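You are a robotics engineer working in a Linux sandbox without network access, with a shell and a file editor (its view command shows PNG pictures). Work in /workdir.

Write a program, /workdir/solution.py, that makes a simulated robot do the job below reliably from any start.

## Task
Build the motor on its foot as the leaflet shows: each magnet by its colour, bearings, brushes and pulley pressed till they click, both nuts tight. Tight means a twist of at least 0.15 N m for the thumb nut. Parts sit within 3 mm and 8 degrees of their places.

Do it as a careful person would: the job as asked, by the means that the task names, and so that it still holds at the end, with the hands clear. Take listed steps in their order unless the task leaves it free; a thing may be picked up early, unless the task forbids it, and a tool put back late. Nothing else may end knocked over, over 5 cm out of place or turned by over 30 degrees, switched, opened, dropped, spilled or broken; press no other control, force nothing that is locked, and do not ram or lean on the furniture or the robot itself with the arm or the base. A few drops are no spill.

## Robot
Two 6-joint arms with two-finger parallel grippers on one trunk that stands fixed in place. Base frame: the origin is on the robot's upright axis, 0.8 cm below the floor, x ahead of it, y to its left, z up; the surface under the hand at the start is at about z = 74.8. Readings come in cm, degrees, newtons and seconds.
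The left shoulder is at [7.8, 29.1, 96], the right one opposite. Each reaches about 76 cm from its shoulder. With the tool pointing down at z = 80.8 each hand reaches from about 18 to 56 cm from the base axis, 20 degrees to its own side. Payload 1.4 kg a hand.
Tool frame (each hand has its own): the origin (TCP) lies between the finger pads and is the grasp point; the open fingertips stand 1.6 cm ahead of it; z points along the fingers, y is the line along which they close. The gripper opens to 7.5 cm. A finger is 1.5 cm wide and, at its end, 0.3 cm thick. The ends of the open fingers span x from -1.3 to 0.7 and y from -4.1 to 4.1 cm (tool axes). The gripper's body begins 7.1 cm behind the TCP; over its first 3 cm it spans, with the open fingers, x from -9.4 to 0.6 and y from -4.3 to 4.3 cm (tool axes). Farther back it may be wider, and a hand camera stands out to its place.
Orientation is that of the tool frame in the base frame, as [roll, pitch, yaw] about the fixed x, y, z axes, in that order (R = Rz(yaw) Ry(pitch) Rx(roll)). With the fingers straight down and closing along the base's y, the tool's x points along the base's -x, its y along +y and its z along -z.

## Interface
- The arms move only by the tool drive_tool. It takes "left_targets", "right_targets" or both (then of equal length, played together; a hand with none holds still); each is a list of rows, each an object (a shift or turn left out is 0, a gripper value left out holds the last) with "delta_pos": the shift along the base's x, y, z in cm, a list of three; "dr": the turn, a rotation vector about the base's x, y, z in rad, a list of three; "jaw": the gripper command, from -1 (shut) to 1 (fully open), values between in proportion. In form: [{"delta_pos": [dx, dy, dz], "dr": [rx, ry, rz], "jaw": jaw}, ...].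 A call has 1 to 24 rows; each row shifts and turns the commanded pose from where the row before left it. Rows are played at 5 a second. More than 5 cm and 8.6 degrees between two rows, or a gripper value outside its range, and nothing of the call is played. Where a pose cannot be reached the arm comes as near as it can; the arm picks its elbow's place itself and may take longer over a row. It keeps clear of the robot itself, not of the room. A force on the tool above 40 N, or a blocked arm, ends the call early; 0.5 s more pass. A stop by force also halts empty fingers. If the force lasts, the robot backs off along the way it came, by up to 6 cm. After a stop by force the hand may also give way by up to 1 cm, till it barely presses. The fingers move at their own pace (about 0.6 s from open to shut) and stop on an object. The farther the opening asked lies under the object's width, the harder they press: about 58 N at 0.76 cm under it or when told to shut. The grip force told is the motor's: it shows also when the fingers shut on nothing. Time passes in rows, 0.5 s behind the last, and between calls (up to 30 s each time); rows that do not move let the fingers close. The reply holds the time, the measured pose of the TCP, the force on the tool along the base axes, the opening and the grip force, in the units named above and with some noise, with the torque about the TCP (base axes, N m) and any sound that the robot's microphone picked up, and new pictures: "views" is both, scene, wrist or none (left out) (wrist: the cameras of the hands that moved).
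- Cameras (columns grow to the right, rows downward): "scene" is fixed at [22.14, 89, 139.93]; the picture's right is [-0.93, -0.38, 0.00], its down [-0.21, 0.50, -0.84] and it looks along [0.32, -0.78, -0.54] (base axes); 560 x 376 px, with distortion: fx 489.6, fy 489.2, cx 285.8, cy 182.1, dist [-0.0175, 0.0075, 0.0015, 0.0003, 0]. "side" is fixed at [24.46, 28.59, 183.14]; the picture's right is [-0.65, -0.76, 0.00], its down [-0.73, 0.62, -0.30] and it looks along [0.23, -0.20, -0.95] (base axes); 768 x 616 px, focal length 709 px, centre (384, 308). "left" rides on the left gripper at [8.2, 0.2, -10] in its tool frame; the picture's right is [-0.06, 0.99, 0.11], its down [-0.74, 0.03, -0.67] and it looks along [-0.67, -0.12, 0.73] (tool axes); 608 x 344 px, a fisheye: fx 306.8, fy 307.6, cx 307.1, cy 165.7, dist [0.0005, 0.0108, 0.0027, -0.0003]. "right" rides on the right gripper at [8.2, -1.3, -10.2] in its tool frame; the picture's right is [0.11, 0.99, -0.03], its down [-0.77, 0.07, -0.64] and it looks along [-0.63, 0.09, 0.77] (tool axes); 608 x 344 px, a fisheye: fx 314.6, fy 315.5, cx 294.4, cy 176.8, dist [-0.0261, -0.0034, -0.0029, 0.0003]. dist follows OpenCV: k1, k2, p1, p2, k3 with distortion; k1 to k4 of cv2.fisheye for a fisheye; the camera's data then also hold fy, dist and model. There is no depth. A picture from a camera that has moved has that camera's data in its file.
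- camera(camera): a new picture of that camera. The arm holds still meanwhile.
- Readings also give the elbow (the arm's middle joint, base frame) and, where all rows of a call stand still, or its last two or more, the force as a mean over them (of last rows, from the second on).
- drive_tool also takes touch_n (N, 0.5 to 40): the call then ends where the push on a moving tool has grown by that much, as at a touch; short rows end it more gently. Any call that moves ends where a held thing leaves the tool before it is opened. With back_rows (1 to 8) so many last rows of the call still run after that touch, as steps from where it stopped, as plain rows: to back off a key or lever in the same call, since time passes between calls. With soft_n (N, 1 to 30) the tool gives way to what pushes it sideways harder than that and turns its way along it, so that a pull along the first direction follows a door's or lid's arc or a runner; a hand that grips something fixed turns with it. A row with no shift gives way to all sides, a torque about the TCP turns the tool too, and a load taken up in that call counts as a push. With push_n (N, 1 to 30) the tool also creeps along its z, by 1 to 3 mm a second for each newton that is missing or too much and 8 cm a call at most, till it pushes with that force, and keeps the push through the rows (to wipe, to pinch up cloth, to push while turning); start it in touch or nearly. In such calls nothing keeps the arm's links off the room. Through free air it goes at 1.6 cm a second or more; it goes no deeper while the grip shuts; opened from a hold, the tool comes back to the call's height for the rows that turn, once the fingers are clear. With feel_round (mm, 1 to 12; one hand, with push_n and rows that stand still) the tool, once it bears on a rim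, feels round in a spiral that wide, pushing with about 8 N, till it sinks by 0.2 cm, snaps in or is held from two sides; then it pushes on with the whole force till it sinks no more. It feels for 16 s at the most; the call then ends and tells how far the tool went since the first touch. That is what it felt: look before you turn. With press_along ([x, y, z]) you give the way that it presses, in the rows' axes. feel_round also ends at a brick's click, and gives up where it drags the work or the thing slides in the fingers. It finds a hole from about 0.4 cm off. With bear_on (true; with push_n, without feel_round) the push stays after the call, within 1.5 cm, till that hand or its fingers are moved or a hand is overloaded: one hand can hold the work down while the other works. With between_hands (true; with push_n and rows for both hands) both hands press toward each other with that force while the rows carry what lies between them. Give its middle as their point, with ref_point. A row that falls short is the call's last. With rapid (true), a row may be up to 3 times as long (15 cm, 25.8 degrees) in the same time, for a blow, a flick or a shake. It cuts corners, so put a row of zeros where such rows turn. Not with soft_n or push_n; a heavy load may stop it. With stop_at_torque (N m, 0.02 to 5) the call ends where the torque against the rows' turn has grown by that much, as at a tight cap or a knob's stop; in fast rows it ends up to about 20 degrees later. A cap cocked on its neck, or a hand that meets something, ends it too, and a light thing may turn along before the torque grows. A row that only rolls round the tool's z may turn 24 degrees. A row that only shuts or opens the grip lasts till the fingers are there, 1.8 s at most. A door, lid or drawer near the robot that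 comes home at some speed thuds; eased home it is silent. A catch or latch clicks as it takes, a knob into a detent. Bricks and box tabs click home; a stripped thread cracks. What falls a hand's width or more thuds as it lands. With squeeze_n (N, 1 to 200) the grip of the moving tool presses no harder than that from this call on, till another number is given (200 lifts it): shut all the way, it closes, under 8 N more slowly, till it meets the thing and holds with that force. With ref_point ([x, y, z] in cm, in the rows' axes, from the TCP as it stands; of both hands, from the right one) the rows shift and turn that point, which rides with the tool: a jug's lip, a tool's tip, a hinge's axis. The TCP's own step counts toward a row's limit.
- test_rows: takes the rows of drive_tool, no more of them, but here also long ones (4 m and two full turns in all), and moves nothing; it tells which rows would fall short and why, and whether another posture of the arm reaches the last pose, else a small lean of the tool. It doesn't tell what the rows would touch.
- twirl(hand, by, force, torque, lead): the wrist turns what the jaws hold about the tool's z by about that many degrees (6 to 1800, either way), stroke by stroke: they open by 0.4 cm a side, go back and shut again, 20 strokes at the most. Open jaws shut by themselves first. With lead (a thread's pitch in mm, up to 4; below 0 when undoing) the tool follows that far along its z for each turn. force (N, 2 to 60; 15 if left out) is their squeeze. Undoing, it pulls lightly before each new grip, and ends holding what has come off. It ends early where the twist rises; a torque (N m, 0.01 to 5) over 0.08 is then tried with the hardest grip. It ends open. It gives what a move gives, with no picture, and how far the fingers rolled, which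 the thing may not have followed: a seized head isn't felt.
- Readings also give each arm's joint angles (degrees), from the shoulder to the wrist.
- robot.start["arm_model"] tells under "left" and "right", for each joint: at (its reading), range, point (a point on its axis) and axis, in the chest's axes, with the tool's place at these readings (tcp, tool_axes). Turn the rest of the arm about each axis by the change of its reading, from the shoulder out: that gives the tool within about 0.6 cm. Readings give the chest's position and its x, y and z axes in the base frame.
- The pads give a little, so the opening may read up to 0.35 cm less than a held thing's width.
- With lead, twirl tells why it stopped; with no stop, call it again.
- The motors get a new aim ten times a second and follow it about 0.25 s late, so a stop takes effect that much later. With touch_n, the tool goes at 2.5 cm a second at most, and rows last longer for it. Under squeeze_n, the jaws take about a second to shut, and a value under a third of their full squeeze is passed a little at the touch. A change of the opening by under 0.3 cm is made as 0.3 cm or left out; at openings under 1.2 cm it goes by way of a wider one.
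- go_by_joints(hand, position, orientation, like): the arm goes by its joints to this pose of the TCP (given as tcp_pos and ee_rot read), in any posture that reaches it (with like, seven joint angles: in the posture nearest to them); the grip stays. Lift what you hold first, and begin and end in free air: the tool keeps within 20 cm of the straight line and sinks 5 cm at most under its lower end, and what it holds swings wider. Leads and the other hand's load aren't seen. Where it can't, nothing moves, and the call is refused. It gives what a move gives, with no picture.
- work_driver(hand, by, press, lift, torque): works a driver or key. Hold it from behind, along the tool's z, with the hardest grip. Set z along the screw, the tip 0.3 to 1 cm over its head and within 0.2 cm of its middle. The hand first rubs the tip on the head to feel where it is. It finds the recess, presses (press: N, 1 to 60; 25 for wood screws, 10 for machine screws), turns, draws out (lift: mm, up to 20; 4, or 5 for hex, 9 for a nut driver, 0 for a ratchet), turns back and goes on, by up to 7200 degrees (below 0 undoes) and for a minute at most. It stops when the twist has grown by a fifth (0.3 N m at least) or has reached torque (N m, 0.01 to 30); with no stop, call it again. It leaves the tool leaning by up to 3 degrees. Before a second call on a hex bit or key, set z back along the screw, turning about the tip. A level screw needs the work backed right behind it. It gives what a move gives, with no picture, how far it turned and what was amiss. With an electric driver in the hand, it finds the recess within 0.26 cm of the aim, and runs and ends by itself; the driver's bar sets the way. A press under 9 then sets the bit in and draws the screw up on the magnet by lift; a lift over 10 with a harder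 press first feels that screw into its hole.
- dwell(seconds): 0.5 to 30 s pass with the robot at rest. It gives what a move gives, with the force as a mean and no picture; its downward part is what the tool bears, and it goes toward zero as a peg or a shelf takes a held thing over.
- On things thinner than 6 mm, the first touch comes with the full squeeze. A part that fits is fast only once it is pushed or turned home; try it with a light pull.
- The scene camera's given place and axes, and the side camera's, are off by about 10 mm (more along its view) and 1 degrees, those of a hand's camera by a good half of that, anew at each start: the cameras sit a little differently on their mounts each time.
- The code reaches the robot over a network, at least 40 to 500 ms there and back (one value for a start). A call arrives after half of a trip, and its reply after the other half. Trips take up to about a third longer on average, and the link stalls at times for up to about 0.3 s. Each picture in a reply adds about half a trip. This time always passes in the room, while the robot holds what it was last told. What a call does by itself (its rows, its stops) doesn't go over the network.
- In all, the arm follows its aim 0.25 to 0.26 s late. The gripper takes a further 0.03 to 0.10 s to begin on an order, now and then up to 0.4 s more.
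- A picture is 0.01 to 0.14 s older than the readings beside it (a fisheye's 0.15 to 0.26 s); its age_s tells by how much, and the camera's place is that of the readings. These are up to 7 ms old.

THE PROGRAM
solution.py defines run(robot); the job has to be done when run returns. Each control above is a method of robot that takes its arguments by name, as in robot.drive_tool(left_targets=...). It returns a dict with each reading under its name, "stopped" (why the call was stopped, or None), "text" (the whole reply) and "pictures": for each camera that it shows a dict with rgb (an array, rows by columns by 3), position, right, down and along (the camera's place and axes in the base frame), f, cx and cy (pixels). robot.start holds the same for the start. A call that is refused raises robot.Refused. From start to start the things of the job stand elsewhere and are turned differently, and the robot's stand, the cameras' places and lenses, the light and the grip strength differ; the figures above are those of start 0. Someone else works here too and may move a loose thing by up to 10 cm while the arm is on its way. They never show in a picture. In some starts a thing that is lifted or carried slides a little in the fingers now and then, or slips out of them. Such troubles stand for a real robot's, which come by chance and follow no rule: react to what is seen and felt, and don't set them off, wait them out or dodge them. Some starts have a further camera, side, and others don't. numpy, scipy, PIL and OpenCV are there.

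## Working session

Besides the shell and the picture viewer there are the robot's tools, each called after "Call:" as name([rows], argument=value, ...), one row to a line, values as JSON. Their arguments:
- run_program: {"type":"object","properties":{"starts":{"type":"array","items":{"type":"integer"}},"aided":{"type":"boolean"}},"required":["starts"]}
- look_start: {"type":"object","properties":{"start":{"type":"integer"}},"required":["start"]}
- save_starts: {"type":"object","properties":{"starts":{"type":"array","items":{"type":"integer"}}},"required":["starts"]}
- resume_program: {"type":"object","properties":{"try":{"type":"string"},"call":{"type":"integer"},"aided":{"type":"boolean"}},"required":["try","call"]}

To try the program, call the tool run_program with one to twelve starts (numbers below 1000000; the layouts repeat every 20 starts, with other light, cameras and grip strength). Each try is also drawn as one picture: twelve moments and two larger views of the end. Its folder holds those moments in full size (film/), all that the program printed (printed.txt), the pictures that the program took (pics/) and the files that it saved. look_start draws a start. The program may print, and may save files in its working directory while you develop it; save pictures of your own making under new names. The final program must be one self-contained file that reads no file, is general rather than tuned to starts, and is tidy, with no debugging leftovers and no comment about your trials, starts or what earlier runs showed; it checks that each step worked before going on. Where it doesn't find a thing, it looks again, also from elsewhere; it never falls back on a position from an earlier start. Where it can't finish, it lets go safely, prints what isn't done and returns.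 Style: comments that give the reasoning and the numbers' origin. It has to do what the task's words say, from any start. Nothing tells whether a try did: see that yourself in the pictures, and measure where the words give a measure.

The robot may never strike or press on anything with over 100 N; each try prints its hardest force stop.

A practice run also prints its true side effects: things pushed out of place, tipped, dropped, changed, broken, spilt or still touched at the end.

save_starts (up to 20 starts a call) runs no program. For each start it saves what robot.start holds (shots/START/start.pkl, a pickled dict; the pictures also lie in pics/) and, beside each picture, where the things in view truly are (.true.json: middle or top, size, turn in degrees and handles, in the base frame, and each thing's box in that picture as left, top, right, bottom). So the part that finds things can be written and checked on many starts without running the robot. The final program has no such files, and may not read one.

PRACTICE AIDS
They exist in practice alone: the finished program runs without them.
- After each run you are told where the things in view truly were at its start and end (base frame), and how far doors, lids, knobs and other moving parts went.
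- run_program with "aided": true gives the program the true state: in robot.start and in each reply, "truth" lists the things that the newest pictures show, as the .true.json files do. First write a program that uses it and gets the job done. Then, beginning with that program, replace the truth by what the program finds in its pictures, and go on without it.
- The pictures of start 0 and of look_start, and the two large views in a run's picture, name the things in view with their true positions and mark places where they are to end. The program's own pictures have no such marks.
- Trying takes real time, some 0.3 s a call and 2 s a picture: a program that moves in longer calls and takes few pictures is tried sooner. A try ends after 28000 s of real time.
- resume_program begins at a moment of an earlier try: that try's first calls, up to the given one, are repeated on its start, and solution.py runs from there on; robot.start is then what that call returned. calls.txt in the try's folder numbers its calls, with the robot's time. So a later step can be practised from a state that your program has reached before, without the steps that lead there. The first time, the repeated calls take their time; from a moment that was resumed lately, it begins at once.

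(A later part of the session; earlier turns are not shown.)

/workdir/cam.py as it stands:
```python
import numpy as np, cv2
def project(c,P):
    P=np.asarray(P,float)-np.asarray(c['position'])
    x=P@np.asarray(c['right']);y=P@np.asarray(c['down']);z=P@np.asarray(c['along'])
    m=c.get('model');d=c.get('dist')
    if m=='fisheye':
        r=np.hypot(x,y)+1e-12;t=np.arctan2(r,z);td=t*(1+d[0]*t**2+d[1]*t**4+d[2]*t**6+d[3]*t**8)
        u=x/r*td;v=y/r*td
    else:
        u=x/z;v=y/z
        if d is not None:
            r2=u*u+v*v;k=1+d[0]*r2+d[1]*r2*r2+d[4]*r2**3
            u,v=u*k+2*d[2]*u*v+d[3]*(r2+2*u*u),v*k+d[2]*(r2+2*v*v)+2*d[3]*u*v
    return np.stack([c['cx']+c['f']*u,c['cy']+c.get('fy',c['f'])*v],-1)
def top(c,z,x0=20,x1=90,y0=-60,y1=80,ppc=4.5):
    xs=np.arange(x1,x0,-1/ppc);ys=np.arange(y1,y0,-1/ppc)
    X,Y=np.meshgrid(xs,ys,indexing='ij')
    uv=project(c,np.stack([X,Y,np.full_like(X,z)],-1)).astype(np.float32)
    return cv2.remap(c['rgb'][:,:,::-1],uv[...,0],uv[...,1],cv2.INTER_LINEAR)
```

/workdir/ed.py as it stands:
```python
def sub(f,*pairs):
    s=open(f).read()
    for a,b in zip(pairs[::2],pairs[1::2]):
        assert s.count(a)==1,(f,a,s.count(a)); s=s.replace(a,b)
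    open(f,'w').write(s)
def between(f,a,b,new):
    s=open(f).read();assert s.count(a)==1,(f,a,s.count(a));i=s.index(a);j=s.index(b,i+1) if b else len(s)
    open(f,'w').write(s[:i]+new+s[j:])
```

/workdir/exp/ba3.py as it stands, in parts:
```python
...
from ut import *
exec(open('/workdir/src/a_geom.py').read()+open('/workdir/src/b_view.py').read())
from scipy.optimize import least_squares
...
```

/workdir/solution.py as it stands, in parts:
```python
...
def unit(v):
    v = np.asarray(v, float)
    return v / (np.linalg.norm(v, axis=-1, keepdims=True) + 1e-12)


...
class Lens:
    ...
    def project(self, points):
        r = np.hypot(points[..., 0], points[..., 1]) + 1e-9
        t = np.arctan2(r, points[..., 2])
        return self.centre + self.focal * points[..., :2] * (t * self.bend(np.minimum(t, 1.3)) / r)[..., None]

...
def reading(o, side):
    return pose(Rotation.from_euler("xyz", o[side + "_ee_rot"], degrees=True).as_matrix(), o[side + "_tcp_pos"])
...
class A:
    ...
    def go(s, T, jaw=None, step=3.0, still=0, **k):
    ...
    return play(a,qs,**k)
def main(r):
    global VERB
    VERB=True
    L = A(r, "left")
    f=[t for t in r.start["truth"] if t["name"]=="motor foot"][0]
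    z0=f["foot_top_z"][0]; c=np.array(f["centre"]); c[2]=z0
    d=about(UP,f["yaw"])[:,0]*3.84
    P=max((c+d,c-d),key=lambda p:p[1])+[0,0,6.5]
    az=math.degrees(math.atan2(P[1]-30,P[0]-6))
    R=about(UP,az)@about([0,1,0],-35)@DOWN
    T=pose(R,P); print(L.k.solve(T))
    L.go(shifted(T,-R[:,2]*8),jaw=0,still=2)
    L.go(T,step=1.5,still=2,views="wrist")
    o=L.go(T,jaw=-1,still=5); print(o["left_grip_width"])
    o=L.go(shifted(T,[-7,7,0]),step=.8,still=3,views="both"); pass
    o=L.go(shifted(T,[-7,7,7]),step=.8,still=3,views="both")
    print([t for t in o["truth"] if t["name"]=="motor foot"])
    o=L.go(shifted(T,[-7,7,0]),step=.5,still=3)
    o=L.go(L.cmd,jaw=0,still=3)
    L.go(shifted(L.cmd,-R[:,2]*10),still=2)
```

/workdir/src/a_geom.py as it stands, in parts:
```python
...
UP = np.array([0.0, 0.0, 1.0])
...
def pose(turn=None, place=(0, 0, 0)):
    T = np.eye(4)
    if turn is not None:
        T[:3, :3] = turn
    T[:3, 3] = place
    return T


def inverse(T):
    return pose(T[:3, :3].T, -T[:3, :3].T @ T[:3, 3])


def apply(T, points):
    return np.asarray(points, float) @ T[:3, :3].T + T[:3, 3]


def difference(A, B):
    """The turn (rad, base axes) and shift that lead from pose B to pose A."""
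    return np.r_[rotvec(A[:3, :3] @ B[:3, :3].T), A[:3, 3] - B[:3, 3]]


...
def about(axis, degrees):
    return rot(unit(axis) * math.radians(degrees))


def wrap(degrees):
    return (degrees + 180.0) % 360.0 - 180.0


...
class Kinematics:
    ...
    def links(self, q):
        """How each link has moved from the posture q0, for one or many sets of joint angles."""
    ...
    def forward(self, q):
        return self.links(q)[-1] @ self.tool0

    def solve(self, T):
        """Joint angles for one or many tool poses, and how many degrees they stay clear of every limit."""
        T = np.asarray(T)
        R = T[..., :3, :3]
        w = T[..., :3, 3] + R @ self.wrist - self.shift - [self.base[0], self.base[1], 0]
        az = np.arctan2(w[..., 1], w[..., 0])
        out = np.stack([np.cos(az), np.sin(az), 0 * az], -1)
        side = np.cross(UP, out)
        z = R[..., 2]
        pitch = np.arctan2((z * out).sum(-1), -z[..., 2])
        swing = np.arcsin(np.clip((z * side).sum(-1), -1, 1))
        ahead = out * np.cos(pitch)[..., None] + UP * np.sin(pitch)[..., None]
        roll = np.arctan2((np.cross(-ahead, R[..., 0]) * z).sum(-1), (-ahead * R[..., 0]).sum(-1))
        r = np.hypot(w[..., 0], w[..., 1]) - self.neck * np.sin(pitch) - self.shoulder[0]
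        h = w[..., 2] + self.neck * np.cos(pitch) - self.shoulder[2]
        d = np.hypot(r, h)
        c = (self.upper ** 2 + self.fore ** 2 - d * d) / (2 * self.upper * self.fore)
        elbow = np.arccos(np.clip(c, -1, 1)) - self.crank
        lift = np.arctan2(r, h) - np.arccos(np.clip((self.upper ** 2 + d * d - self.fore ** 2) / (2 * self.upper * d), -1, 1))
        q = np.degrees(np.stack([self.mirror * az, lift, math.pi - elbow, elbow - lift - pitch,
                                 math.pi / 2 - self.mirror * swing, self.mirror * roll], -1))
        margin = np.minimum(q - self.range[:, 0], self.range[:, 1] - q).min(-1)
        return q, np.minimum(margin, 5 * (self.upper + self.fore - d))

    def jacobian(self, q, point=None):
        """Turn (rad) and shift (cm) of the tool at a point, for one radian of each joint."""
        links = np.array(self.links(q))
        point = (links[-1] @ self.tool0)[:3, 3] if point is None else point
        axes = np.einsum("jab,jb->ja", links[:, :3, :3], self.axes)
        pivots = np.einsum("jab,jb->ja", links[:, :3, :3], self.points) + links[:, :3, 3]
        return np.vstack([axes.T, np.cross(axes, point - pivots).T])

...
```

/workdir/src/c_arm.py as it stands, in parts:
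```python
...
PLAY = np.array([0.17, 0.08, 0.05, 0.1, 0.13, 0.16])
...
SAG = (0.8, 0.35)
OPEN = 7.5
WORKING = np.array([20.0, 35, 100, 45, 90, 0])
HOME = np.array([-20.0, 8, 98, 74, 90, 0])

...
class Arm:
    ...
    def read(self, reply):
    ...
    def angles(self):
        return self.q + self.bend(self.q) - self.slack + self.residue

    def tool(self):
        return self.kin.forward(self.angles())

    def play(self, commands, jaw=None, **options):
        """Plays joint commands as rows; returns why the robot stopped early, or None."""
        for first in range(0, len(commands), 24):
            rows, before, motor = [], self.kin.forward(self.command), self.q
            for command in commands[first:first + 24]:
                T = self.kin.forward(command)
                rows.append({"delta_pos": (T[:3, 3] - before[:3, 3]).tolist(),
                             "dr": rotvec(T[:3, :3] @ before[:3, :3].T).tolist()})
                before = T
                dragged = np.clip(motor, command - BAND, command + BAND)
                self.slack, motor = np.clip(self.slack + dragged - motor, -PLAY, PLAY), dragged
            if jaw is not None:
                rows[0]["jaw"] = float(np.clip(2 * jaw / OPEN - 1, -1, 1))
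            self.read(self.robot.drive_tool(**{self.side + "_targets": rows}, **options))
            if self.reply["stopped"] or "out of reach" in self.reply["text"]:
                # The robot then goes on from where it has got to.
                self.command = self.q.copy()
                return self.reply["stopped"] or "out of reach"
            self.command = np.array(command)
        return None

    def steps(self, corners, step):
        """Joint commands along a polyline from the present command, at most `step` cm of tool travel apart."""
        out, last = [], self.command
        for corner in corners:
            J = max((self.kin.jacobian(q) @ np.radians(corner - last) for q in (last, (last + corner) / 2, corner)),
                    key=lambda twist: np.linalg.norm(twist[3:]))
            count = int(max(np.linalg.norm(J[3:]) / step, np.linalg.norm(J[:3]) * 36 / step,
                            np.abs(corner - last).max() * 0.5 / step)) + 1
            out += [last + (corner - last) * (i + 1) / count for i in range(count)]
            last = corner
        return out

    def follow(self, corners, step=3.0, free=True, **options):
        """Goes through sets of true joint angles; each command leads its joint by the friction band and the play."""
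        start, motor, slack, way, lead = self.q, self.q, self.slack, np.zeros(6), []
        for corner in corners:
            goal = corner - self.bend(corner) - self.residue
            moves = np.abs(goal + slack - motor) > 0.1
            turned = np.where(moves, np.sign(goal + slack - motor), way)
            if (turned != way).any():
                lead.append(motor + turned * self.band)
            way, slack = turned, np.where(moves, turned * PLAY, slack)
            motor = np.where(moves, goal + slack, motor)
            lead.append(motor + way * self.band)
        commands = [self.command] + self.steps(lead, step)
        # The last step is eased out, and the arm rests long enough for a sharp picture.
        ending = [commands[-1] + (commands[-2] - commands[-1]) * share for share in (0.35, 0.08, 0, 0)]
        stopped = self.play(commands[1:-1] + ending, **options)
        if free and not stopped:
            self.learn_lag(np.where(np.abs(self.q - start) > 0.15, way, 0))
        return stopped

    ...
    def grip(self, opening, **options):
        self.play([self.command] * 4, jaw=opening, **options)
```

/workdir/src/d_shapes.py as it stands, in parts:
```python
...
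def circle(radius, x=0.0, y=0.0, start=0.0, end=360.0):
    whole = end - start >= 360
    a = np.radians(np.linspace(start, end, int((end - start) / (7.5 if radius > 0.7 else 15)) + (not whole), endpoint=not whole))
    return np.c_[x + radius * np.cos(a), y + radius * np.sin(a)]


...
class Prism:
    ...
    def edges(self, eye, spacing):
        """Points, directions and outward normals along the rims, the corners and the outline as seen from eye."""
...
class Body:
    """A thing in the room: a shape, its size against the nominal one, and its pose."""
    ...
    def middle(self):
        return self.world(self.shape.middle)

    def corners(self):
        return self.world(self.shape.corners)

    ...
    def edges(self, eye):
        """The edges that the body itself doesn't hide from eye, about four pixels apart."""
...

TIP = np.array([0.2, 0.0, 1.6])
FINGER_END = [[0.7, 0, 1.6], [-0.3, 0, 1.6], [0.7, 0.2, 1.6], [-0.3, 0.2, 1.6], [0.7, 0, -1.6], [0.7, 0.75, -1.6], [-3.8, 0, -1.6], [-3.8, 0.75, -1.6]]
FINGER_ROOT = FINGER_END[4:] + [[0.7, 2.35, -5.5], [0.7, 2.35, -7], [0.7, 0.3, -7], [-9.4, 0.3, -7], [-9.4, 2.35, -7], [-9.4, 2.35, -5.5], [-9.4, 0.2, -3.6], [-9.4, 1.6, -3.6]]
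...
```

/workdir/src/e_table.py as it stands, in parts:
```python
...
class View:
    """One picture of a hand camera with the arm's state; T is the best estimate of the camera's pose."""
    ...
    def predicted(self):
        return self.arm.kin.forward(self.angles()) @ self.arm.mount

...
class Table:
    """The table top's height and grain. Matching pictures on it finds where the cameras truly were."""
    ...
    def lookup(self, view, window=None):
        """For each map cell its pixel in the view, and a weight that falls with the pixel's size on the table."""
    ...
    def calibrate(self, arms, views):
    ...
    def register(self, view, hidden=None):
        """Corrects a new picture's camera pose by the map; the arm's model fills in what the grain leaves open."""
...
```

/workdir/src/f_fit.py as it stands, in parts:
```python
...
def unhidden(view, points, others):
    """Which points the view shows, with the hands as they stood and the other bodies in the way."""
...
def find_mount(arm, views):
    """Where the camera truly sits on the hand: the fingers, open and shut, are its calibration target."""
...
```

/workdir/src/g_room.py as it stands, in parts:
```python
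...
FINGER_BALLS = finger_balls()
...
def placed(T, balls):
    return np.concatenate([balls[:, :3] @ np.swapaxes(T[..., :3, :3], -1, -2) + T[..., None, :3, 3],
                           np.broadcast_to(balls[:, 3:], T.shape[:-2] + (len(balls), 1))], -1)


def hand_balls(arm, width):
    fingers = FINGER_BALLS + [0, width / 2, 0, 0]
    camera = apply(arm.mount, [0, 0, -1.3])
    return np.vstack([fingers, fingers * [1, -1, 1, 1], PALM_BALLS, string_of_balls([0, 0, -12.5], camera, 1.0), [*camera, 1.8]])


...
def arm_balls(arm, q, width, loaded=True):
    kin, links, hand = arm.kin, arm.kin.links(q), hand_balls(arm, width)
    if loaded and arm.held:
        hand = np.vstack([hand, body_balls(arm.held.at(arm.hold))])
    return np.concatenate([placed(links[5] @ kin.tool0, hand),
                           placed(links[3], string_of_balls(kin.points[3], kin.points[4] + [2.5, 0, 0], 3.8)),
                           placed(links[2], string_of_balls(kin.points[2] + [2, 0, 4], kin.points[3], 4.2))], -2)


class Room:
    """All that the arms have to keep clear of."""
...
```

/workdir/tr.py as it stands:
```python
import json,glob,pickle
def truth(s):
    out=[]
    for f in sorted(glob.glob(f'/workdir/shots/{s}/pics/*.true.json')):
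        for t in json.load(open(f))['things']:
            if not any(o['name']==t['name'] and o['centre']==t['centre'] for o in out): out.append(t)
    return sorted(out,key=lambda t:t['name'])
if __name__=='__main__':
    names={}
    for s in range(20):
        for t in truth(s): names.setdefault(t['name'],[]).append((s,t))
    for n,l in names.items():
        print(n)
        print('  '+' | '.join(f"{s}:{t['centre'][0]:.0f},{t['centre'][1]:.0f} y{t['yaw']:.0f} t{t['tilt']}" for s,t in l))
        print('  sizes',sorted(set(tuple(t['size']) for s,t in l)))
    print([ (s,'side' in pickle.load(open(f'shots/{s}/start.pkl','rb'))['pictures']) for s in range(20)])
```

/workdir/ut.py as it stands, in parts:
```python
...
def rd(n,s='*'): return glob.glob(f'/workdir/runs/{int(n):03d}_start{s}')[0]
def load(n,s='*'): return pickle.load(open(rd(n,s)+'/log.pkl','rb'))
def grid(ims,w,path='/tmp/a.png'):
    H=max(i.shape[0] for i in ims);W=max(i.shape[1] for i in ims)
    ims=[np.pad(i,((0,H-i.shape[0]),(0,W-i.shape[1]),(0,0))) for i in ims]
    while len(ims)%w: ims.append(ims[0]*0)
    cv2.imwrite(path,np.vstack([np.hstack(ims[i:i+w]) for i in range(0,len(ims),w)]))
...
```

View /tmp/a.png

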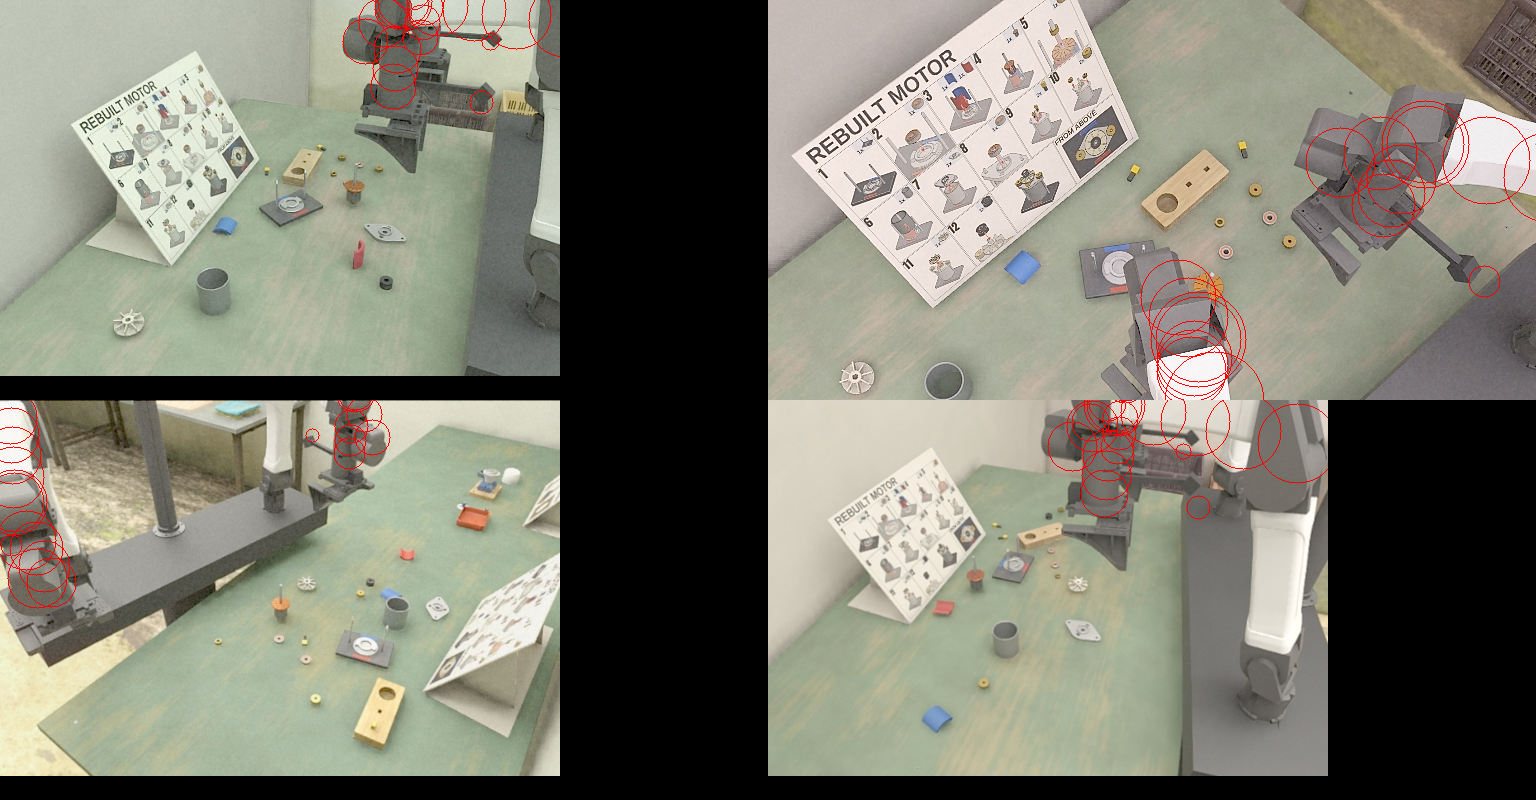

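```bash
cd /workdir && export OMP_NUM_THREADS=1; python3 - <<'EOF'
from ed import *
sub('src/a_geom.py','''        return q, np.minimum(margin, 5 * (self.upper + self.fore - d))
''','''        # A stretched elbow counts as a limit too, and so does a wrist so near that the camera meets the shoulder.
        return q, np.min([margin, 5 * (self.upper + self.fore - d), 3 * (np.hypot(w[..., 0], w[..., 1]) - 18)], 0)
''')
between('src/c_arm.py','    def play(self','    def steps','''    def play(self, commands, jaw=None, **options):
        """Plays joint commands as rows; returns why the robot stopped early, or None."""
        for first in range(0, len(commands), 24):
            part = np.array([self.command, *commands[first:first + 24]])
            twists = [difference(b, a) for a, b in itertools.pairwise(self.kin.forward(part))]
            rows = [{"delta_pos": twist[3:].tolist(), "dr": twist[:3].tolist()} for twist in twists]
            if jaw is not None:
                rows[0]["jaw"] = float(np.clip(2 * jaw / OPEN - 1, -1, 1))
            before = self.q
            self.read(self.robot.drive_tool(**{self.side + "_targets": rows}, **options))
            stopped = self.reply["stopped"] or ("out of reach" if "out of reach" in self.reply["text"] else None)
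            # Each link trails its motor, by up to the play, on the side from which the motor last came.
            came_from = before - self.slack
            for command in () if stopped else part[1:]:
                came_from = np.where(np.abs(command - part[-1]) > 2 * self.band + 0.6, command, came_from)
            self.slack = np.clip(self.q - came_from, -PLAY, PLAY)
            # After a stop the robot goes on from where it has got to.
            self.command = self.q.copy() if stopped else part[-1]
            if stopped:
                return stopped
        return None

''')
sub('src/c_arm.py','(0.35, 0.08, 0, 0)','(0.35, 0.08, 0)','''        # The last step is eased out, and the arm rests long enough for a sharp picture.''','''        # The last step is eased out, so that no joint overshoots.''',
'''        self.play([self.command] * 4, jaw=opening, **options)
''','''        self.play([self.q] * 3, jaw=opening, **options)

    def nudge(self, change):
        """Turns motors by fractions of a degree: their commands creep up to where the friction lets go."""
        goal, way = self.q + change, np.sign(change)
        for lead in np.arange(-0.25, 0.9, 0.12):
            if not way.any():
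                break
            self.play([np.where(way != 0, goal + way * (self.band + lead), self.q)])
            way = np.where((goal - self.q) * way > 0.09, way, 0)

    def trim(self, T, point=TIP, tolerance=0.06, lean=1.5, tries=3):
        """Brings a point of the tool to where pose T has it, by as few joints as will do."""
        weight = np.r_[np.ones(3) / math.radians(lean), np.ones(3) / tolerance]
        for _ in range(tries):
            here = self.tool() @ pose(None, point)
            error = difference(T @ pose(None, point), here) * weight
            J = self.kin.jacobian(self.angles(), here[:3, 3]) * math.radians(1) * weight[:, None]
            best, change = error @ error - 1.0, np.zeros(6)
            for used in map(np.array, list(itertools.product((0, 1), repeat=6))[1:]):
                x = np.linalg.lstsq(J * used, error, rcond=None)[0] * used
                # A joint that breaks loose jumps by some 0.15 degrees at least, and lands within about 0.1.
                x = np.sign(x) * np.maximum(np.abs(x), 0.15)
                cost = ((J @ x - error) ** 2).sum() + ((J * used * 0.1) ** 2).sum()
                if cost < best:
                    best, change = cost, x
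            if not change.any():
                break
            self.nudge(np.where(change != 0, change + np.sign(change) * PLAY - self.slack, 0))
        return apply(T, point) - apply(self.tool(), point)

    def believe(self, T):
        """Takes T, which a picture showed, for the tool's true pose."""
        self.residue = self.residue + self.kin.solve(T)[0] - self.angles()
''')
sub('src/g_room.py','''    return np.concatenate([balls[:, :3] @ np.swapaxes(T[..., :3, :3], -1, -2) + T[..., None, :3, 3],
                           np.broadcast_to(balls[:, 3:], T.shape[:-2] + (len(balls), 1))], -1)
''','''    centres = balls[..., :3] @ np.swapaxes(T[..., :3, :3], -1, -2) + T[..., None, :3, 3]
    return np.concatenate([centres, np.broadcast_to(balls[..., 3:], centres.shape[:-1] + (1,))], -1)
''','''def hand_balls(arm, width):
    fingers = FINGER_BALLS + [0, width / 2, 0, 0]
''','''def hand_balls(arm):
''','np.vstack([fingers, fingers * [1, -1, 1, 1], PALM','np.vstack([FINGER_BALLS, FINGER_BALLS * [1, -1, 1, 1], PALM',
'hand_balls(arm, width)\n','hand_balls(arm)\n',
'''    return np.concatenate([placed(links[5]''','''    slide = np.zeros_like(hand)
    slide[:2 * len(FINGER_BALLS), 1] = np.repeat([0.5, -0.5], len(FINGER_BALLS))
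    hand = hand + np.multiply.outer(width, slide)
    return np.concatenate([placed(links[5]''')
open('src/j_hands.py','w').write('''

# ---------------------------------------------------------------- looking, picking and placing

# Postures whose pictures overlap and cover an arm's side of the table, with the fingers 15 cm or more above it.
SURVEY = np.array([[-35, 12, 92, 76, 90, 0], [-25, 42, 58, 70, 90, -80], [-10, 42, 58, 80, 110, 70], [0, 0, 110, 70, 90, 0],
                   [10, 42, 58, 75, 70, -70], [25, 45, 55, 60, 90, 0], [30, 42, 58, 75, 70, 85], [50, 25, 80, 75, 105, 90],
                   [50, 10, 95, 75, 90, 20]], float)
HAND_HEIGHT = 25.0                     # the hands start about this far above the table


class Worker:
    def __init__(self, robot):
        self.robot = robot
        self.arms = left, right = [Arm(robot, "left"), Arm(robot, "right")]
        left.other, right.other = right, left
        self.table = Table(left.reading[2, 3] - HAND_HEIGHT)
        self.room = Room(self.table)

    def picture(self, arm):
        reply = self.robot.camera(camera=arm.side)
        return View(arm, reply["pictures"][arm.side])

    def look(self, arm):
        view = self.picture(arm)
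        self.table.register(view)
        arm.believe(view.T @ inverse(arm.mount))
        return view

    def survey(self):
        views = []
        self.arms[1].follow([SURVEY[0]])
        for arm in self.arms:
            own = []
            for q in SURVEY:
                arm.follow([q], 4.0, jaw=0)
                own.append(self.picture(arm))
            arm.follow([HOME], 4.0, jaw=OPEN)
            own.append(self.picture(arm))
            find_mount(arm, own[::3])
            views += own
        for view in views:
            view.T = view.predicted()
        self.table.calibrate(self.arms, views)
        return views
''')
open('exp/dev.py','w').write('''
import pickle, time, os, traceback, sys
np.set_printoptions(suppress=True, precision=2, linewidth=200)
class Log:
    def __init__(s, robot):
        s.r = robot; s.log = [("start", {}, robot.start)]; s.start = robot.start; s.Refused = robot.Refused; s.last = robot.start; s.truth=robot.start.get("truth")
    def __getattr__(s, n):
        if n.startswith('__'): raise AttributeError(n)
        f = getattr(s.r, n)
        def g(**k):
            t = time.time()
            o = f(**k); o["wall"] = time.time() - t
            s.log.append((n, k, o))
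            if "left_tcp_pos" in o: s.last = o
            if o.get("truth"): s.truth=o["truth"]
            if o["stopped"] or "out of reach" in o["text"]: say("  STOP",n,o["stopped"],[l for l in o["text"].split("\\n") if "out of reach" in l])
            if o.get("sound") or "sound" in o["text"]: say("  SOUND",[l for l in o["text"].split("\\n") if "sound" in l])
            return o
        return g
def say(*a):
    with open("say.txt","a") as f: print("#%d t%.0f"%(len(ROBOT.log)-1,ROBOT.last["clock"]),*a,file=f)
class P(pickle.Pickler):
    def persistent_id(s,o):
        if isinstance(o,Log): return ("robot",)
        if isinstance(o,Shape): return ("shape",[k for k in SHAPES if SHAPES[k] is o][0])
        if isinstance(o,type) and globals().get(o.__name__) is o and o.__module__==Log.__module__: return ("class",o.__name__)
class U(pickle.Unpickler):
    def persistent_load(s,p): return ROBOT if p[0]=="robot" else SHAPES[p[1]] if p[0]=="shape" else globals()[p[1]]
def checkpoint(name,state):
    with open(f"ck_{name}.pkl","wb") as f: P(f).dump(state)
    say("CHECKPOINT",name)
def restore(path): return U(open(path,"rb")).load()
ROBOT=None
def run(robot):
    global ROBOT
    ROBOT = r = Log(robot)
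    try: main(r)
    except Exception as e:
        say(traceback.format_exc()); print('CRASH',repr(e)[:150])
    finally: pickle.dump(r.log, open("log.pkl", "wb"))
KIND={'ball bearing':'bearing','black pulley':'pulley','blue magnet':'blue magnet','red magnet':'red magnet','brass spacer':'spacer','cooling fan':'fan','copper armature':'armature','end shield':'shield','motor foot':'foot','parts block':'block','steel motor can':'can','thumb nut':'nut','yellow carbon brush':'brush'}
def body_of(t,dz,scale):
    k=KIND[t['name']];R=about(UP,t['yaw'])@about([1,0,0],t['tilt']*(-1 if k=='red magnet' else 1))
    b=Body(k,pose(R),scale);b.T[:3,3]=np.array(t['centre'])-b.middle();b.T[2,3]+=t['foot_top_z'][0]+dz-b.corners()[:,2].min();return b
''')
open('exp/e8.py','w').write('''
def main(r):
    t=time.time();w=Worker(r);V=w.survey()
    say(w.table.z,[t["foot_top_z"][0] for t in r.start["truth"]][0],time.time()-t,os.getcwd(),os.path.exists('/workdir/runs'),r.log[-1][2].keys())
    for a in w.arms: say(a.band,a.offset,a.kin.shift,a.q-HOME)
    for v in V: v.floats=None
    checkpoint("survey",(w,V))
''')
open('mk.sh','w').write('cat src/*.py exp/dev.py "$@" > solution.py; python3 -c "import ast;ast.parse(open(\'solution.py\').read())"\n')
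EOF
sh mk.sh exp/e8.py
```

```text
(no output)
```

Call:
run_program(starts=[0], aided=true)

```text
start 0: the program crashed; ended at 0 s after 0 calls; force stops 0; side effects: none; picture: runs/011_start0/film.png
truly, at the start (base frame, cm): motor foot middle [56.0, 5.6, 79.5], turned -121.0 degrees; copper armature middle [43.8, -2.1, 80.2], turned 1.0 degrees; brass spacer middle [51.8, -12.3, 75.2], turned -32.0 degrees; steel motor can middle [57.6, 37.4, 77.9], turned -99.0 degrees; end shield middle [34.4, 6.6, 75.5], turned -11.0 degrees; cooling fan middle [68.2, 47.6, 75.8], turned 114.0 degrees; ball bearing middle [47.2, -9.5, 75.2], turned -47.0 degrees; red magnet middle [37.0, 17.5, 77.0], turned -90.0 degrees; blue magnet middle [66.6, 17.4, 75.6], turned 10.0 degrees; ball bearing middle [47.1, -19.1, 75.2], turned -102.0 degrees; yellow carbon brush middle [67.9, -7.0, 75.2], turned 21.0 degrees; yellow carbon brush middle [59.2, -24.3, 75.2], turned 62.0 degrees; thumb nut middle [52.2, -20.5, 75.5], turned -167.0 degrees; thumb nut middle [41.8, -18.5, 75.5], turned 65.0 degrees; black pulley middle [30.8, 21.4, 75.5], turned -92.0 degrees; parts block middle [59.7, -11.5, 76.0], turned -87.0 degrees
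truly, at the end (base frame, cm): motor foot middle [56.0, 5.6, 79.5], turned -121.0 degrees; copper armature middle [43.8, -2.1, 80.2], turned 1.0 degrees; brass spacer middle [51.8, -12.3, 75.2], turned -32.0 degrees; steel motor can middle [57.6, 37.4, 77.9], turned -99.0 degrees; end shield middle [34.4, 6.6, 75.5], turned -11.0 degrees; cooling fan middle [68.2, 47.6, 75.8], turned 114.0 degrees; ball bearing middle [47.2, -9.5, 75.2], turned -47.0 degrees; red magnet middle [37.0, 17.5, 77.0], turned -90.0 degrees; blue magnet middle [66.6, 17.4, 75.6], turned 10.0 degrees; ball bearing middle [47.1, -19.1, 75.2], turned -102.0 degrees; yellow carbon brush middle [67.9, -7.0, 75.2], turned 21.0 degrees; yellow carbon brush middle [59.2, -24.3, 75.2], turned 62.0 degrees; thumb nut middle [52.2, -20.5, 75.5], turned -167.0 degrees; thumb nut middle [41.8, -18.5, 75.5], turned 65.0 degrees; black pulley middle [30.8, 21.4, 75.5], turned -92.0 degrees; parts block middle [59.7, -11.5, 76.0], turned -87.0 degrees
Traceback (most recent call last):
  File "solution.py", line 226, in <module>
    class Arm:
  File "solution.py", line 344, in Arm
    def trim(self, T, point=TIP, tolerance=0.06, lean=1.5, tries=3):
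                            ^^^
NameError: name 'TIP' is not defined
```

```bash
cd /workdir && cat runs/011*/say.txt; ls -la runs/011*; tail -3 runs/011*/calls.txt | cut -c1-200
```

```text
total 940
drwxr-xr-x  4 agent agent   4096 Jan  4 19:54 .
drwxr-xr-x 20 agent agent   4096 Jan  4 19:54 ..
drwxr-xr-x  2 agent agent   4096 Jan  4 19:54 film
-rw-r--r--  1 agent agent 873583 Jan  1  1970 film.png
drwxr-xr-x  2 agent agent   4096 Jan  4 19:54 pics
-rw-r--r--  1 agent agent    777 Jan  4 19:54 printed.txt
-rw-r--r--  1 agent agent  63642 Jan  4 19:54 solution.pycat: 'runs/011*/say.txt': No such file or directory
tail: cannot open 'runs/011*/calls.txt' for reading: No such file or directory
```

```bash
cd /workdir && export OMP_NUM_THREADS=1; cat > chk.py <<'EOF'
import dis,builtins,types,re
src=open('solution.py').read();code=compile(src,'solution.py','exec');g={};exec(code,g)
def walk(c):
    for i in dis.get_instructions(c):
        if i.opname=='LOAD_GLOBAL' and i.argval not in g and not hasattr(builtins,i.argval): print('UNDEFINED',i.argval,c.co_name)
    for k in c.co_consts:
        if isinstance(k,types.CodeType): walk(k)
walk(code)
for m in set(re.findall(r'self\.(\w+)\(',src)):
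    if f'def {m}(' not in src: print('NO METHOD',m)
EOF
echo 'cat src/*.py exp/dev.py "$@" > solution.py; python3 chk.py' > mk.sh
python3 - <<'EOF'
from ed import *
sub('src/d_shapes.py','TIP = np.array([0.2, 0.0, 1.6])\n','')
sub('src/c_arm.py','OPEN = 7.5\n','OPEN = 7.5\nTIP = np.array([0.03, 0.0, 1.6])\n')
EOF
sh mk.sh exp/e8.py
```

```text
(no output)
```

Call:
run_program(starts=[0], aided=true)

```text
start 0: the program ran to its end; ended at 89 s after 43 calls; force stops 0; side effects: none; picture: runs/012_start0/film.png
truly, at the start (base frame, cm): motor foot middle [56.0, 5.6, 79.5], turned -121.0 degrees; copper armature middle [43.8, -2.1, 80.2], turned 1.0 degrees; brass spacer middle [51.8, -12.3, 75.2], turned -32.0 degrees; steel motor can middle [57.6, 37.4, 77.9], turned -99.0 degrees; end shield middle [34.4, 6.6, 75.5], turned -11.0 degrees; cooling fan middle [68.2, 47.6, 75.8], turned 114.0 degrees; ball bearing middle [47.2, -9.5, 75.2], turned -47.0 degrees; red magnet middle [37.0, 17.5, 77.0], turned -90.0 degrees; blue magnet middle [66.6, 17.4, 75.6], turned 10.0 degrees; ball bearing middle [47.1, -19.1, 75.2], turned -102.0 degrees; yellow carbon brush middle [67.9, -7.0, 75.2], turned 21.0 degrees; yellow carbon brush middle [59.2, -24.3, 75.2], turned 62.0 degrees; thumb nut middle [52.2, -20.5, 75.5], turned -167.0 degrees; thumb nut middle [41.8, -18.5, 75.5], turned 65.0 degrees; black pulley middle [30.8, 21.4, 75.5], turned -92.0 degrees; parts block middle [59.7, -11.5, 76.0], turned -87.0 degrees
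truly, at the end (base frame, cm): motor foot middle [56.0, 5.6, 79.5], turned -121.0 degrees; copper armature middle [43.8, -2.1, 80.2], turned 1.0 degrees; brass spacer middle [51.8, -12.3, 75.2], turned -32.0 degrees; steel motor can middle [57.6, 37.4, 77.9], turned -99.0 degrees; end shield middle [34.4, 6.6, 75.5], turned -11.0 degrees; cooling fan middle [68.2, 47.6, 75.8], turned 114.0 degrees; ball bearing middle [47.2, -9.5, 75.2], turned -47.0 degrees; red magnet middle [37.0, 17.5, 77.0], turned -90.0 degrees; blue magnet middle [66.6, 17.4, 75.6], turned 10.0 degrees; ball bearing middle [47.1, -19.1, 75.2], turned -102.0 degrees; yellow carbon brush middle [67.9, -7.0, 75.2], turned 21.0 degrees; yellow carbon brush middle [59.2, -24.3, 75.2], turned 62.0 degrees; thumb nut middle [52.2, -20.5, 75.5], turned -167.0 degrees; thumb nut middle [41.8, -18.5, 75.5], turned 65.0 degrees; black pulley middle [30.8, 21.4, 75.5], turned -92.0 degrees
```

```bash
cd /workdir && cat runs/012*/say.txt; ls -la runs/012*; tail -3 runs/012*/calls.txt | cut -c1-200
```

```text
#43 t88 74.69361494321035 74.8 71.17547225952148 /workdir/runs/012_start0 True dict_keys(['stopped', 'text', 'taken', 'truth', 'pictures', 'wall'])
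#43 t88 [0.48 1.23 0.89 0.71 0.77 0.86] [-0.39  0.35  0.17  0.21 -1.1   1.77] [0.32 0.2  0.2 ] [-0.44  0.1  -0.2   0.2   0.22 -0.43]
#43 t88 [0.44 1.2  0.92 0.61 0.78 0.84] [-0.39  0.09 -0.01 -0.05 -1.85  1.  ] [ 0.13 -0.38 -0.09] [-0.94 -0.02 -0.72  0.67  0.22 -0.82]
#43 t88 CHECKPOINT survey
total 39020
drwxr-xr-x  4 agent agent     4096 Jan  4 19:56 .
drwxr-xr-x 21 agent agent     4096 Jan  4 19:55 ..
-rw-r--r--  1 agent agent      811 Jan  1  1970 calls.txt
-rw-r--r--  1 agent agent 22333278 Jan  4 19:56 ck_survey.pkl
drwxr-xr-x  2 agent agent     4096 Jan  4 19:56 film
-rw-r--r--  1 agent agent  1488073 Jan  1  1970 film.png
-rw-r--r--  1 agent agent 16038899 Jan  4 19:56 log.pkl
drwxr-xr-x  2 agent agent     4096 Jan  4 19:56 pics
-rw-r--r--  1 agent agent        0 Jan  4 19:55 printed.txt
-rw-r--r--  1 agent agent      443 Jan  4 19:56 say.txt
-rw-r--r--  1 agent agent    63643 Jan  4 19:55 solution.py
41 84.9 s camera
42 88.1 s drive_tool
43 88.4 s camera
```

```bash
cd /workdir && export OMP_NUM_THREADS=1; cat > off.py <<'EOF'
import sys;sys.path.insert(0,'/workdir')
from ut import *
exec(compile(''.join(open(f).read() for f in sorted(glob.glob('/workdir/src/*.py'))+['/workdir/exp/dev.py']),'solution.py','exec'))
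def say(*a): print(*a)
def ck(n,s,name): return restore(rd(n,s)+f'/ck_{name}.pkl')
def zoom(v,bodies,half=None,n=400,P=None,draw=True,gam=.65):
    P=bodies[0].middle() if P is None else P;half=half or bodies[0].shape.radius*1.05
    c=v.T[:3,3];z=unit(P-c);x=unit(np.cross(z,UP));y=np.cross(z,x)
    g=np.linspace(-half,half,n);U,W=np.meshgrid(g,g)
    uv=v.project(P+U[...,None]*x+W[...,None]*y).astype(np.float32)
    im=cv2.remap(np.ascontiguousarray(v.rgb[:,:,::-1]),uv,None,cv2.INTER_LANCZOS4);im=(255*(im/255.)**gam).astype(np.uint8)
    for b in bodies if draw else ():
        p,_=b.edges(c);p=p[unhidden(v,p,[o for o in bodies if o is not b])]-c;p=p*(np.linalg.norm(P-c)/(p@z))[:,None]
        for a in (np.c_[p@x,p@y]/half+1)/2*(n-1): cv2.circle(im,tuple(int(k) for k in a*16),14,(255,0,255),-1,cv2.LINE_AA,4)
    return im
def mosaic(tb,V):
    S=np.zeros(MAP_SIZE[::-1]+(3,));W=np.zeros(MAP_SIZE[::-1])
    for v in V:
        uv,sh=tb.lookup(v);w=(cv2.remap(v.free,uv,None,cv2.INTER_LINEAR)>.99)*sh**6
        S+=cv2.remap(v.rgb,uv,None,cv2.INTER_LINEAR)*w[...,None];W+=w
    return np.ascontiguousarray((S/(W[...,None]+1e-30))[...,::-1].astype(np.uint8).transpose(1,0,2)[::-1,::-1])
EOF
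python3 - <<'EOF'
exec(open('off.py').read())
w,V=ck(12,0,'survey');grid([mosaic(w.table,V)],1)
EOF
```

```text
(no output)
```

View /tmp/a.png

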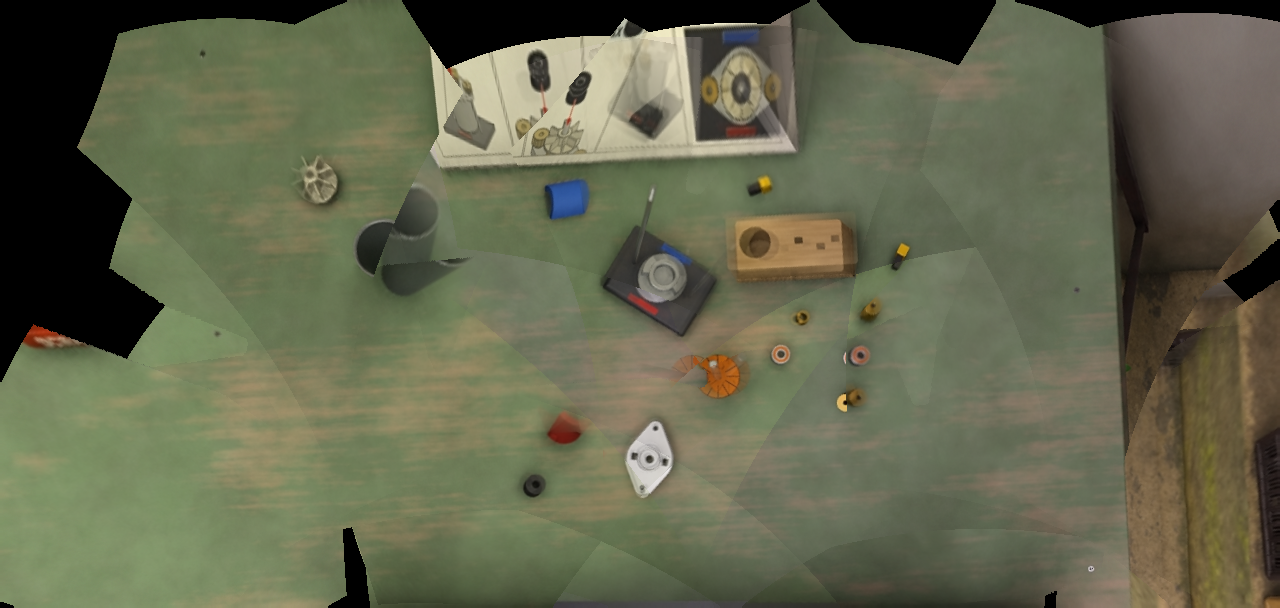

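```bash
cd /workdir && export OMP_NUM_THREADS=1; python3 - <<'EOF'
exec(open('off.py').read())
from tr import truth
for s in range(20):
    T=truth(s);f=[t for t in T if t['name']=='motor foot'][0];sc=f['size'][0]/12.4
    B=[body_of(t,0,sc) for t in T];foot=[b for b in B if b.kind=='foot'][0];O=[b for b in B if b is not foot]
    pts=[np.vstack([b.corners()[::3,:2],b.middle()[:2]]) if b.kind!='block' else np.vstack([np.linspace(p,q,8) for p in b.corners() for q in b.corners()])[:,:2] for b in O]
    own=np.repeat(np.arange(len(O)),[len(p) for p in pts]);pts=np.vstack(pts);W=np.array([{'block':50,'armature':3}.get(b.kind,1) for b in O])
    res=[]
    for sg in (1,-1):
        for rad in (36,39,42,44):
            for az in range(10,62,4):
                a=-sg*az;c=np.array([6,30*sg])+rad*about(UP,a)[:2,0]
                if c[0]<31: continue
                for dy in (-20,0,20):
                    turn=wrap(2*(a+dy-f['yaw']))/2;hit=[]
                    for u in np.linspace(.1,1,10):
                        l=(pts-(foot.T[:2,3]*(1-u)+c*u))@about(UP,f['yaw']+turn*u)[:2,:2]
                        hit.append(np.bincount(own,(np.abs(l)<np.array([6.2,4.2])*sc+1).all(1))>0)
                    res.append((W@np.any(hit,0),W@hit[-1],np.linalg.norm(c-[37,0]),c,np.any(hit,0),turn))
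    d=min(res,key=lambda r:r[0]+r[2]/20);l=min(res,key=lambda r:r[1]+r[2]/20)
    print(s,round(sc,2),foot.T[:2,3].round(),'drag',d[3].round(),round(d[5]),[b.kind for b,h in zip(O,d[4]) if h],'| lift',l[1],l[3].round(),'arm',[b.T[:2,3].round() for b in O if b.kind=='armature'])
EOF
```

```text
0 0.98 [56.  6.] drag [44. 12.] 75 [] | lift 0 [31. -4.] arm [array([44., -2.])]
1 1.01 [55. -9.] drag [ 47. -14.] -76 [] | lift 0 [33.  2.] arm [array([ 38., -29.])]Traceback (most recent call last):
  File "<stdin>", line 5, in <module>
  File "solution.py", line 1237, in body_of
    k=KIND[t['name']];R=about(UP,t['yaw'])@about([1,0,0],t['tilt']*(-1 if k=='red magnet' else 1))
      ~~~~^^^^^^^^^^^
KeyError: 'scrap tray'
```

```bash
cd /workdir && export OMP_NUM_THREADS=1; python3 - <<'EOF'
exec(open('off.py').read())
from tr import truth
for s in range(20):
    T=truth(s);f=[t for t in T if t['name']=='motor foot'][0];sc=f['size'][0]/12.4
    B=[body_of(t,0,sc) for t in T if t['name'] in KIND];foot=[b for b in B if b.kind=='foot'][0];O=[b for b in B if b is not foot]
    pts=[np.vstack([b.corners()[::3,:2],b.middle()[:2]]) if b.kind!='block' else np.vstack([np.linspace(p,q,8) for p in b.corners() for q in b.corners()])[:,:2] for b in O]
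    own=np.repeat(np.arange(len(O)),[len(p) for p in pts]);pts=np.vstack(pts);W=np.array([{'block':50,'armature':3}.get(b.kind,1) for b in O])
    res=[]
    for sg in (1,-1):
        for rad in (36,39,42,44):
            for az in range(10,62,4):
                a=-sg*az;c=np.array([6,30*sg])+rad*about(UP,a)[:2,0]
                if c[0]<31: continue
                for dy in (-20,0,20):
                    turn=wrap(2*(a+dy-f['yaw']))/2;hit=[]
                    for u in np.linspace(.1,1,10):
                        l=(pts-(foot.T[:2,3]*(1-u)+c*u))@about(UP,f['yaw']+turn*u)[:2,:2]
                        hit.append(np.bincount(own,(np.abs(l)<np.array([6.2,4.2])*sc+1).all(1))>0)
                    res.append((W@np.any(hit,0),W@hit[-1],np.linalg.norm(c-[37,0]),c,np.any(hit,0),turn))
    d=min(res,key=lambda r:r[0]+r[2]/20);l=min(res,key=lambda r:r[1]+r[2]/20)
    print(s,round(sc,2),foot.T[:2,3].round(),'drag',d[3].round(),round(d[5]),[b.kind for b,h in zip(O,d[4]) if h],'| lift',l[1],l[3].round(),'arm',*[b.T[:2,3].round() for b in O if b.kind=='armature'],len(B))
EOF
```

```text
0 0.98 [56.  6.] drag [44. 12.] 75 [] | lift 0 [31. -4.] arm [44. -2.] 16
1 1.01 [55. -9.] drag [ 47. -14.] -76 [] | lift 0 [33.  2.] arm [ 38. -29.] 16
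2 1.01 [54. -6.] drag [37. -2.] -47 ['nut'] | lift 0 [37.  2.] arm [ 40. -13.] 15
3 1.0 [56. 14.] drag [42. 15.] -67 [] | lift 0 [34. -4.] arm [34.  7.] 15
4 1.03 [52. 16.] drag [46. 17.] 47 [] | lift 0 [46. 17.] arm [49.  3.] 16
5 0.94 [58. -8.] drag [40. 19.] 55 [] | lift 0 [33.  2.] arm [64.  2.] 16
6 1.02 [51. 13.] drag [42. -9.] -8 [] | lift 0 [35. -4.] arm [67.  5.] 16
7 1.06 [55.  4.] drag [37.  2.] -66 ['red magnet'] | lift 0 [39. -1.] arm [42. -9.] 16
8 1.02 [57. -6.] drag [33. -2.] -84 [] | lift 0 [37. -2.] arm [ 45. -15.] 15
9 0.94 [58. -3.] drag [ 42. -15.] -78 ['bearing'] | lift 0 [37.  2.] arm [37. -7.] 16
10 1.02 [50. 16.] drag [47. 14.] -68 [] | lift 0 [37.  2.] arm [42. -7.] 15
11 1.05 [49. 16.] drag [46. 11.] -45 [] | lift 0 [32.  6.] arm [35. -2.] 15
12 0.93 [62. 12.] drag [37.  2.] 61 ['fan'] | lift 0 [37. -2.] arm [48. -7.] 16
13 0.97 [58. 15.] drag [37.  2.] 56 [] | lift 0 [37.  2.] arm [ 51. -26.] 15
14 1.06 [58.  1.] drag [42.  5.] 29 [] | lift 0 [42.  5.] arm [29. -2.] 16
15 1.02 [54.  0.] drag [42.  9.] 26 [] | lift 0 [33.  2.] arm [61. 20.] 16
16 1.05 [52. -8.] drag [44. -8.] -55 [] | lift 0 [44. -8.] arm [37. -4.] 16
17 1.0 [53.  5.] drag [46. 11.] 59 [] | lift 0 [33. -2.] arm [38.  5.] 15
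18 1.06 [53. 26.] drag [41. 24.] -26 ['bearing', 'shield', 'can'] | lift 0 [33. -2.] arm [38.  4.] 16
19 0.99 [57. -7.] drag [37. -2.] 55 ['brush'] | lift 0 [37. -2.] arm [ 53. -47.] 16
```

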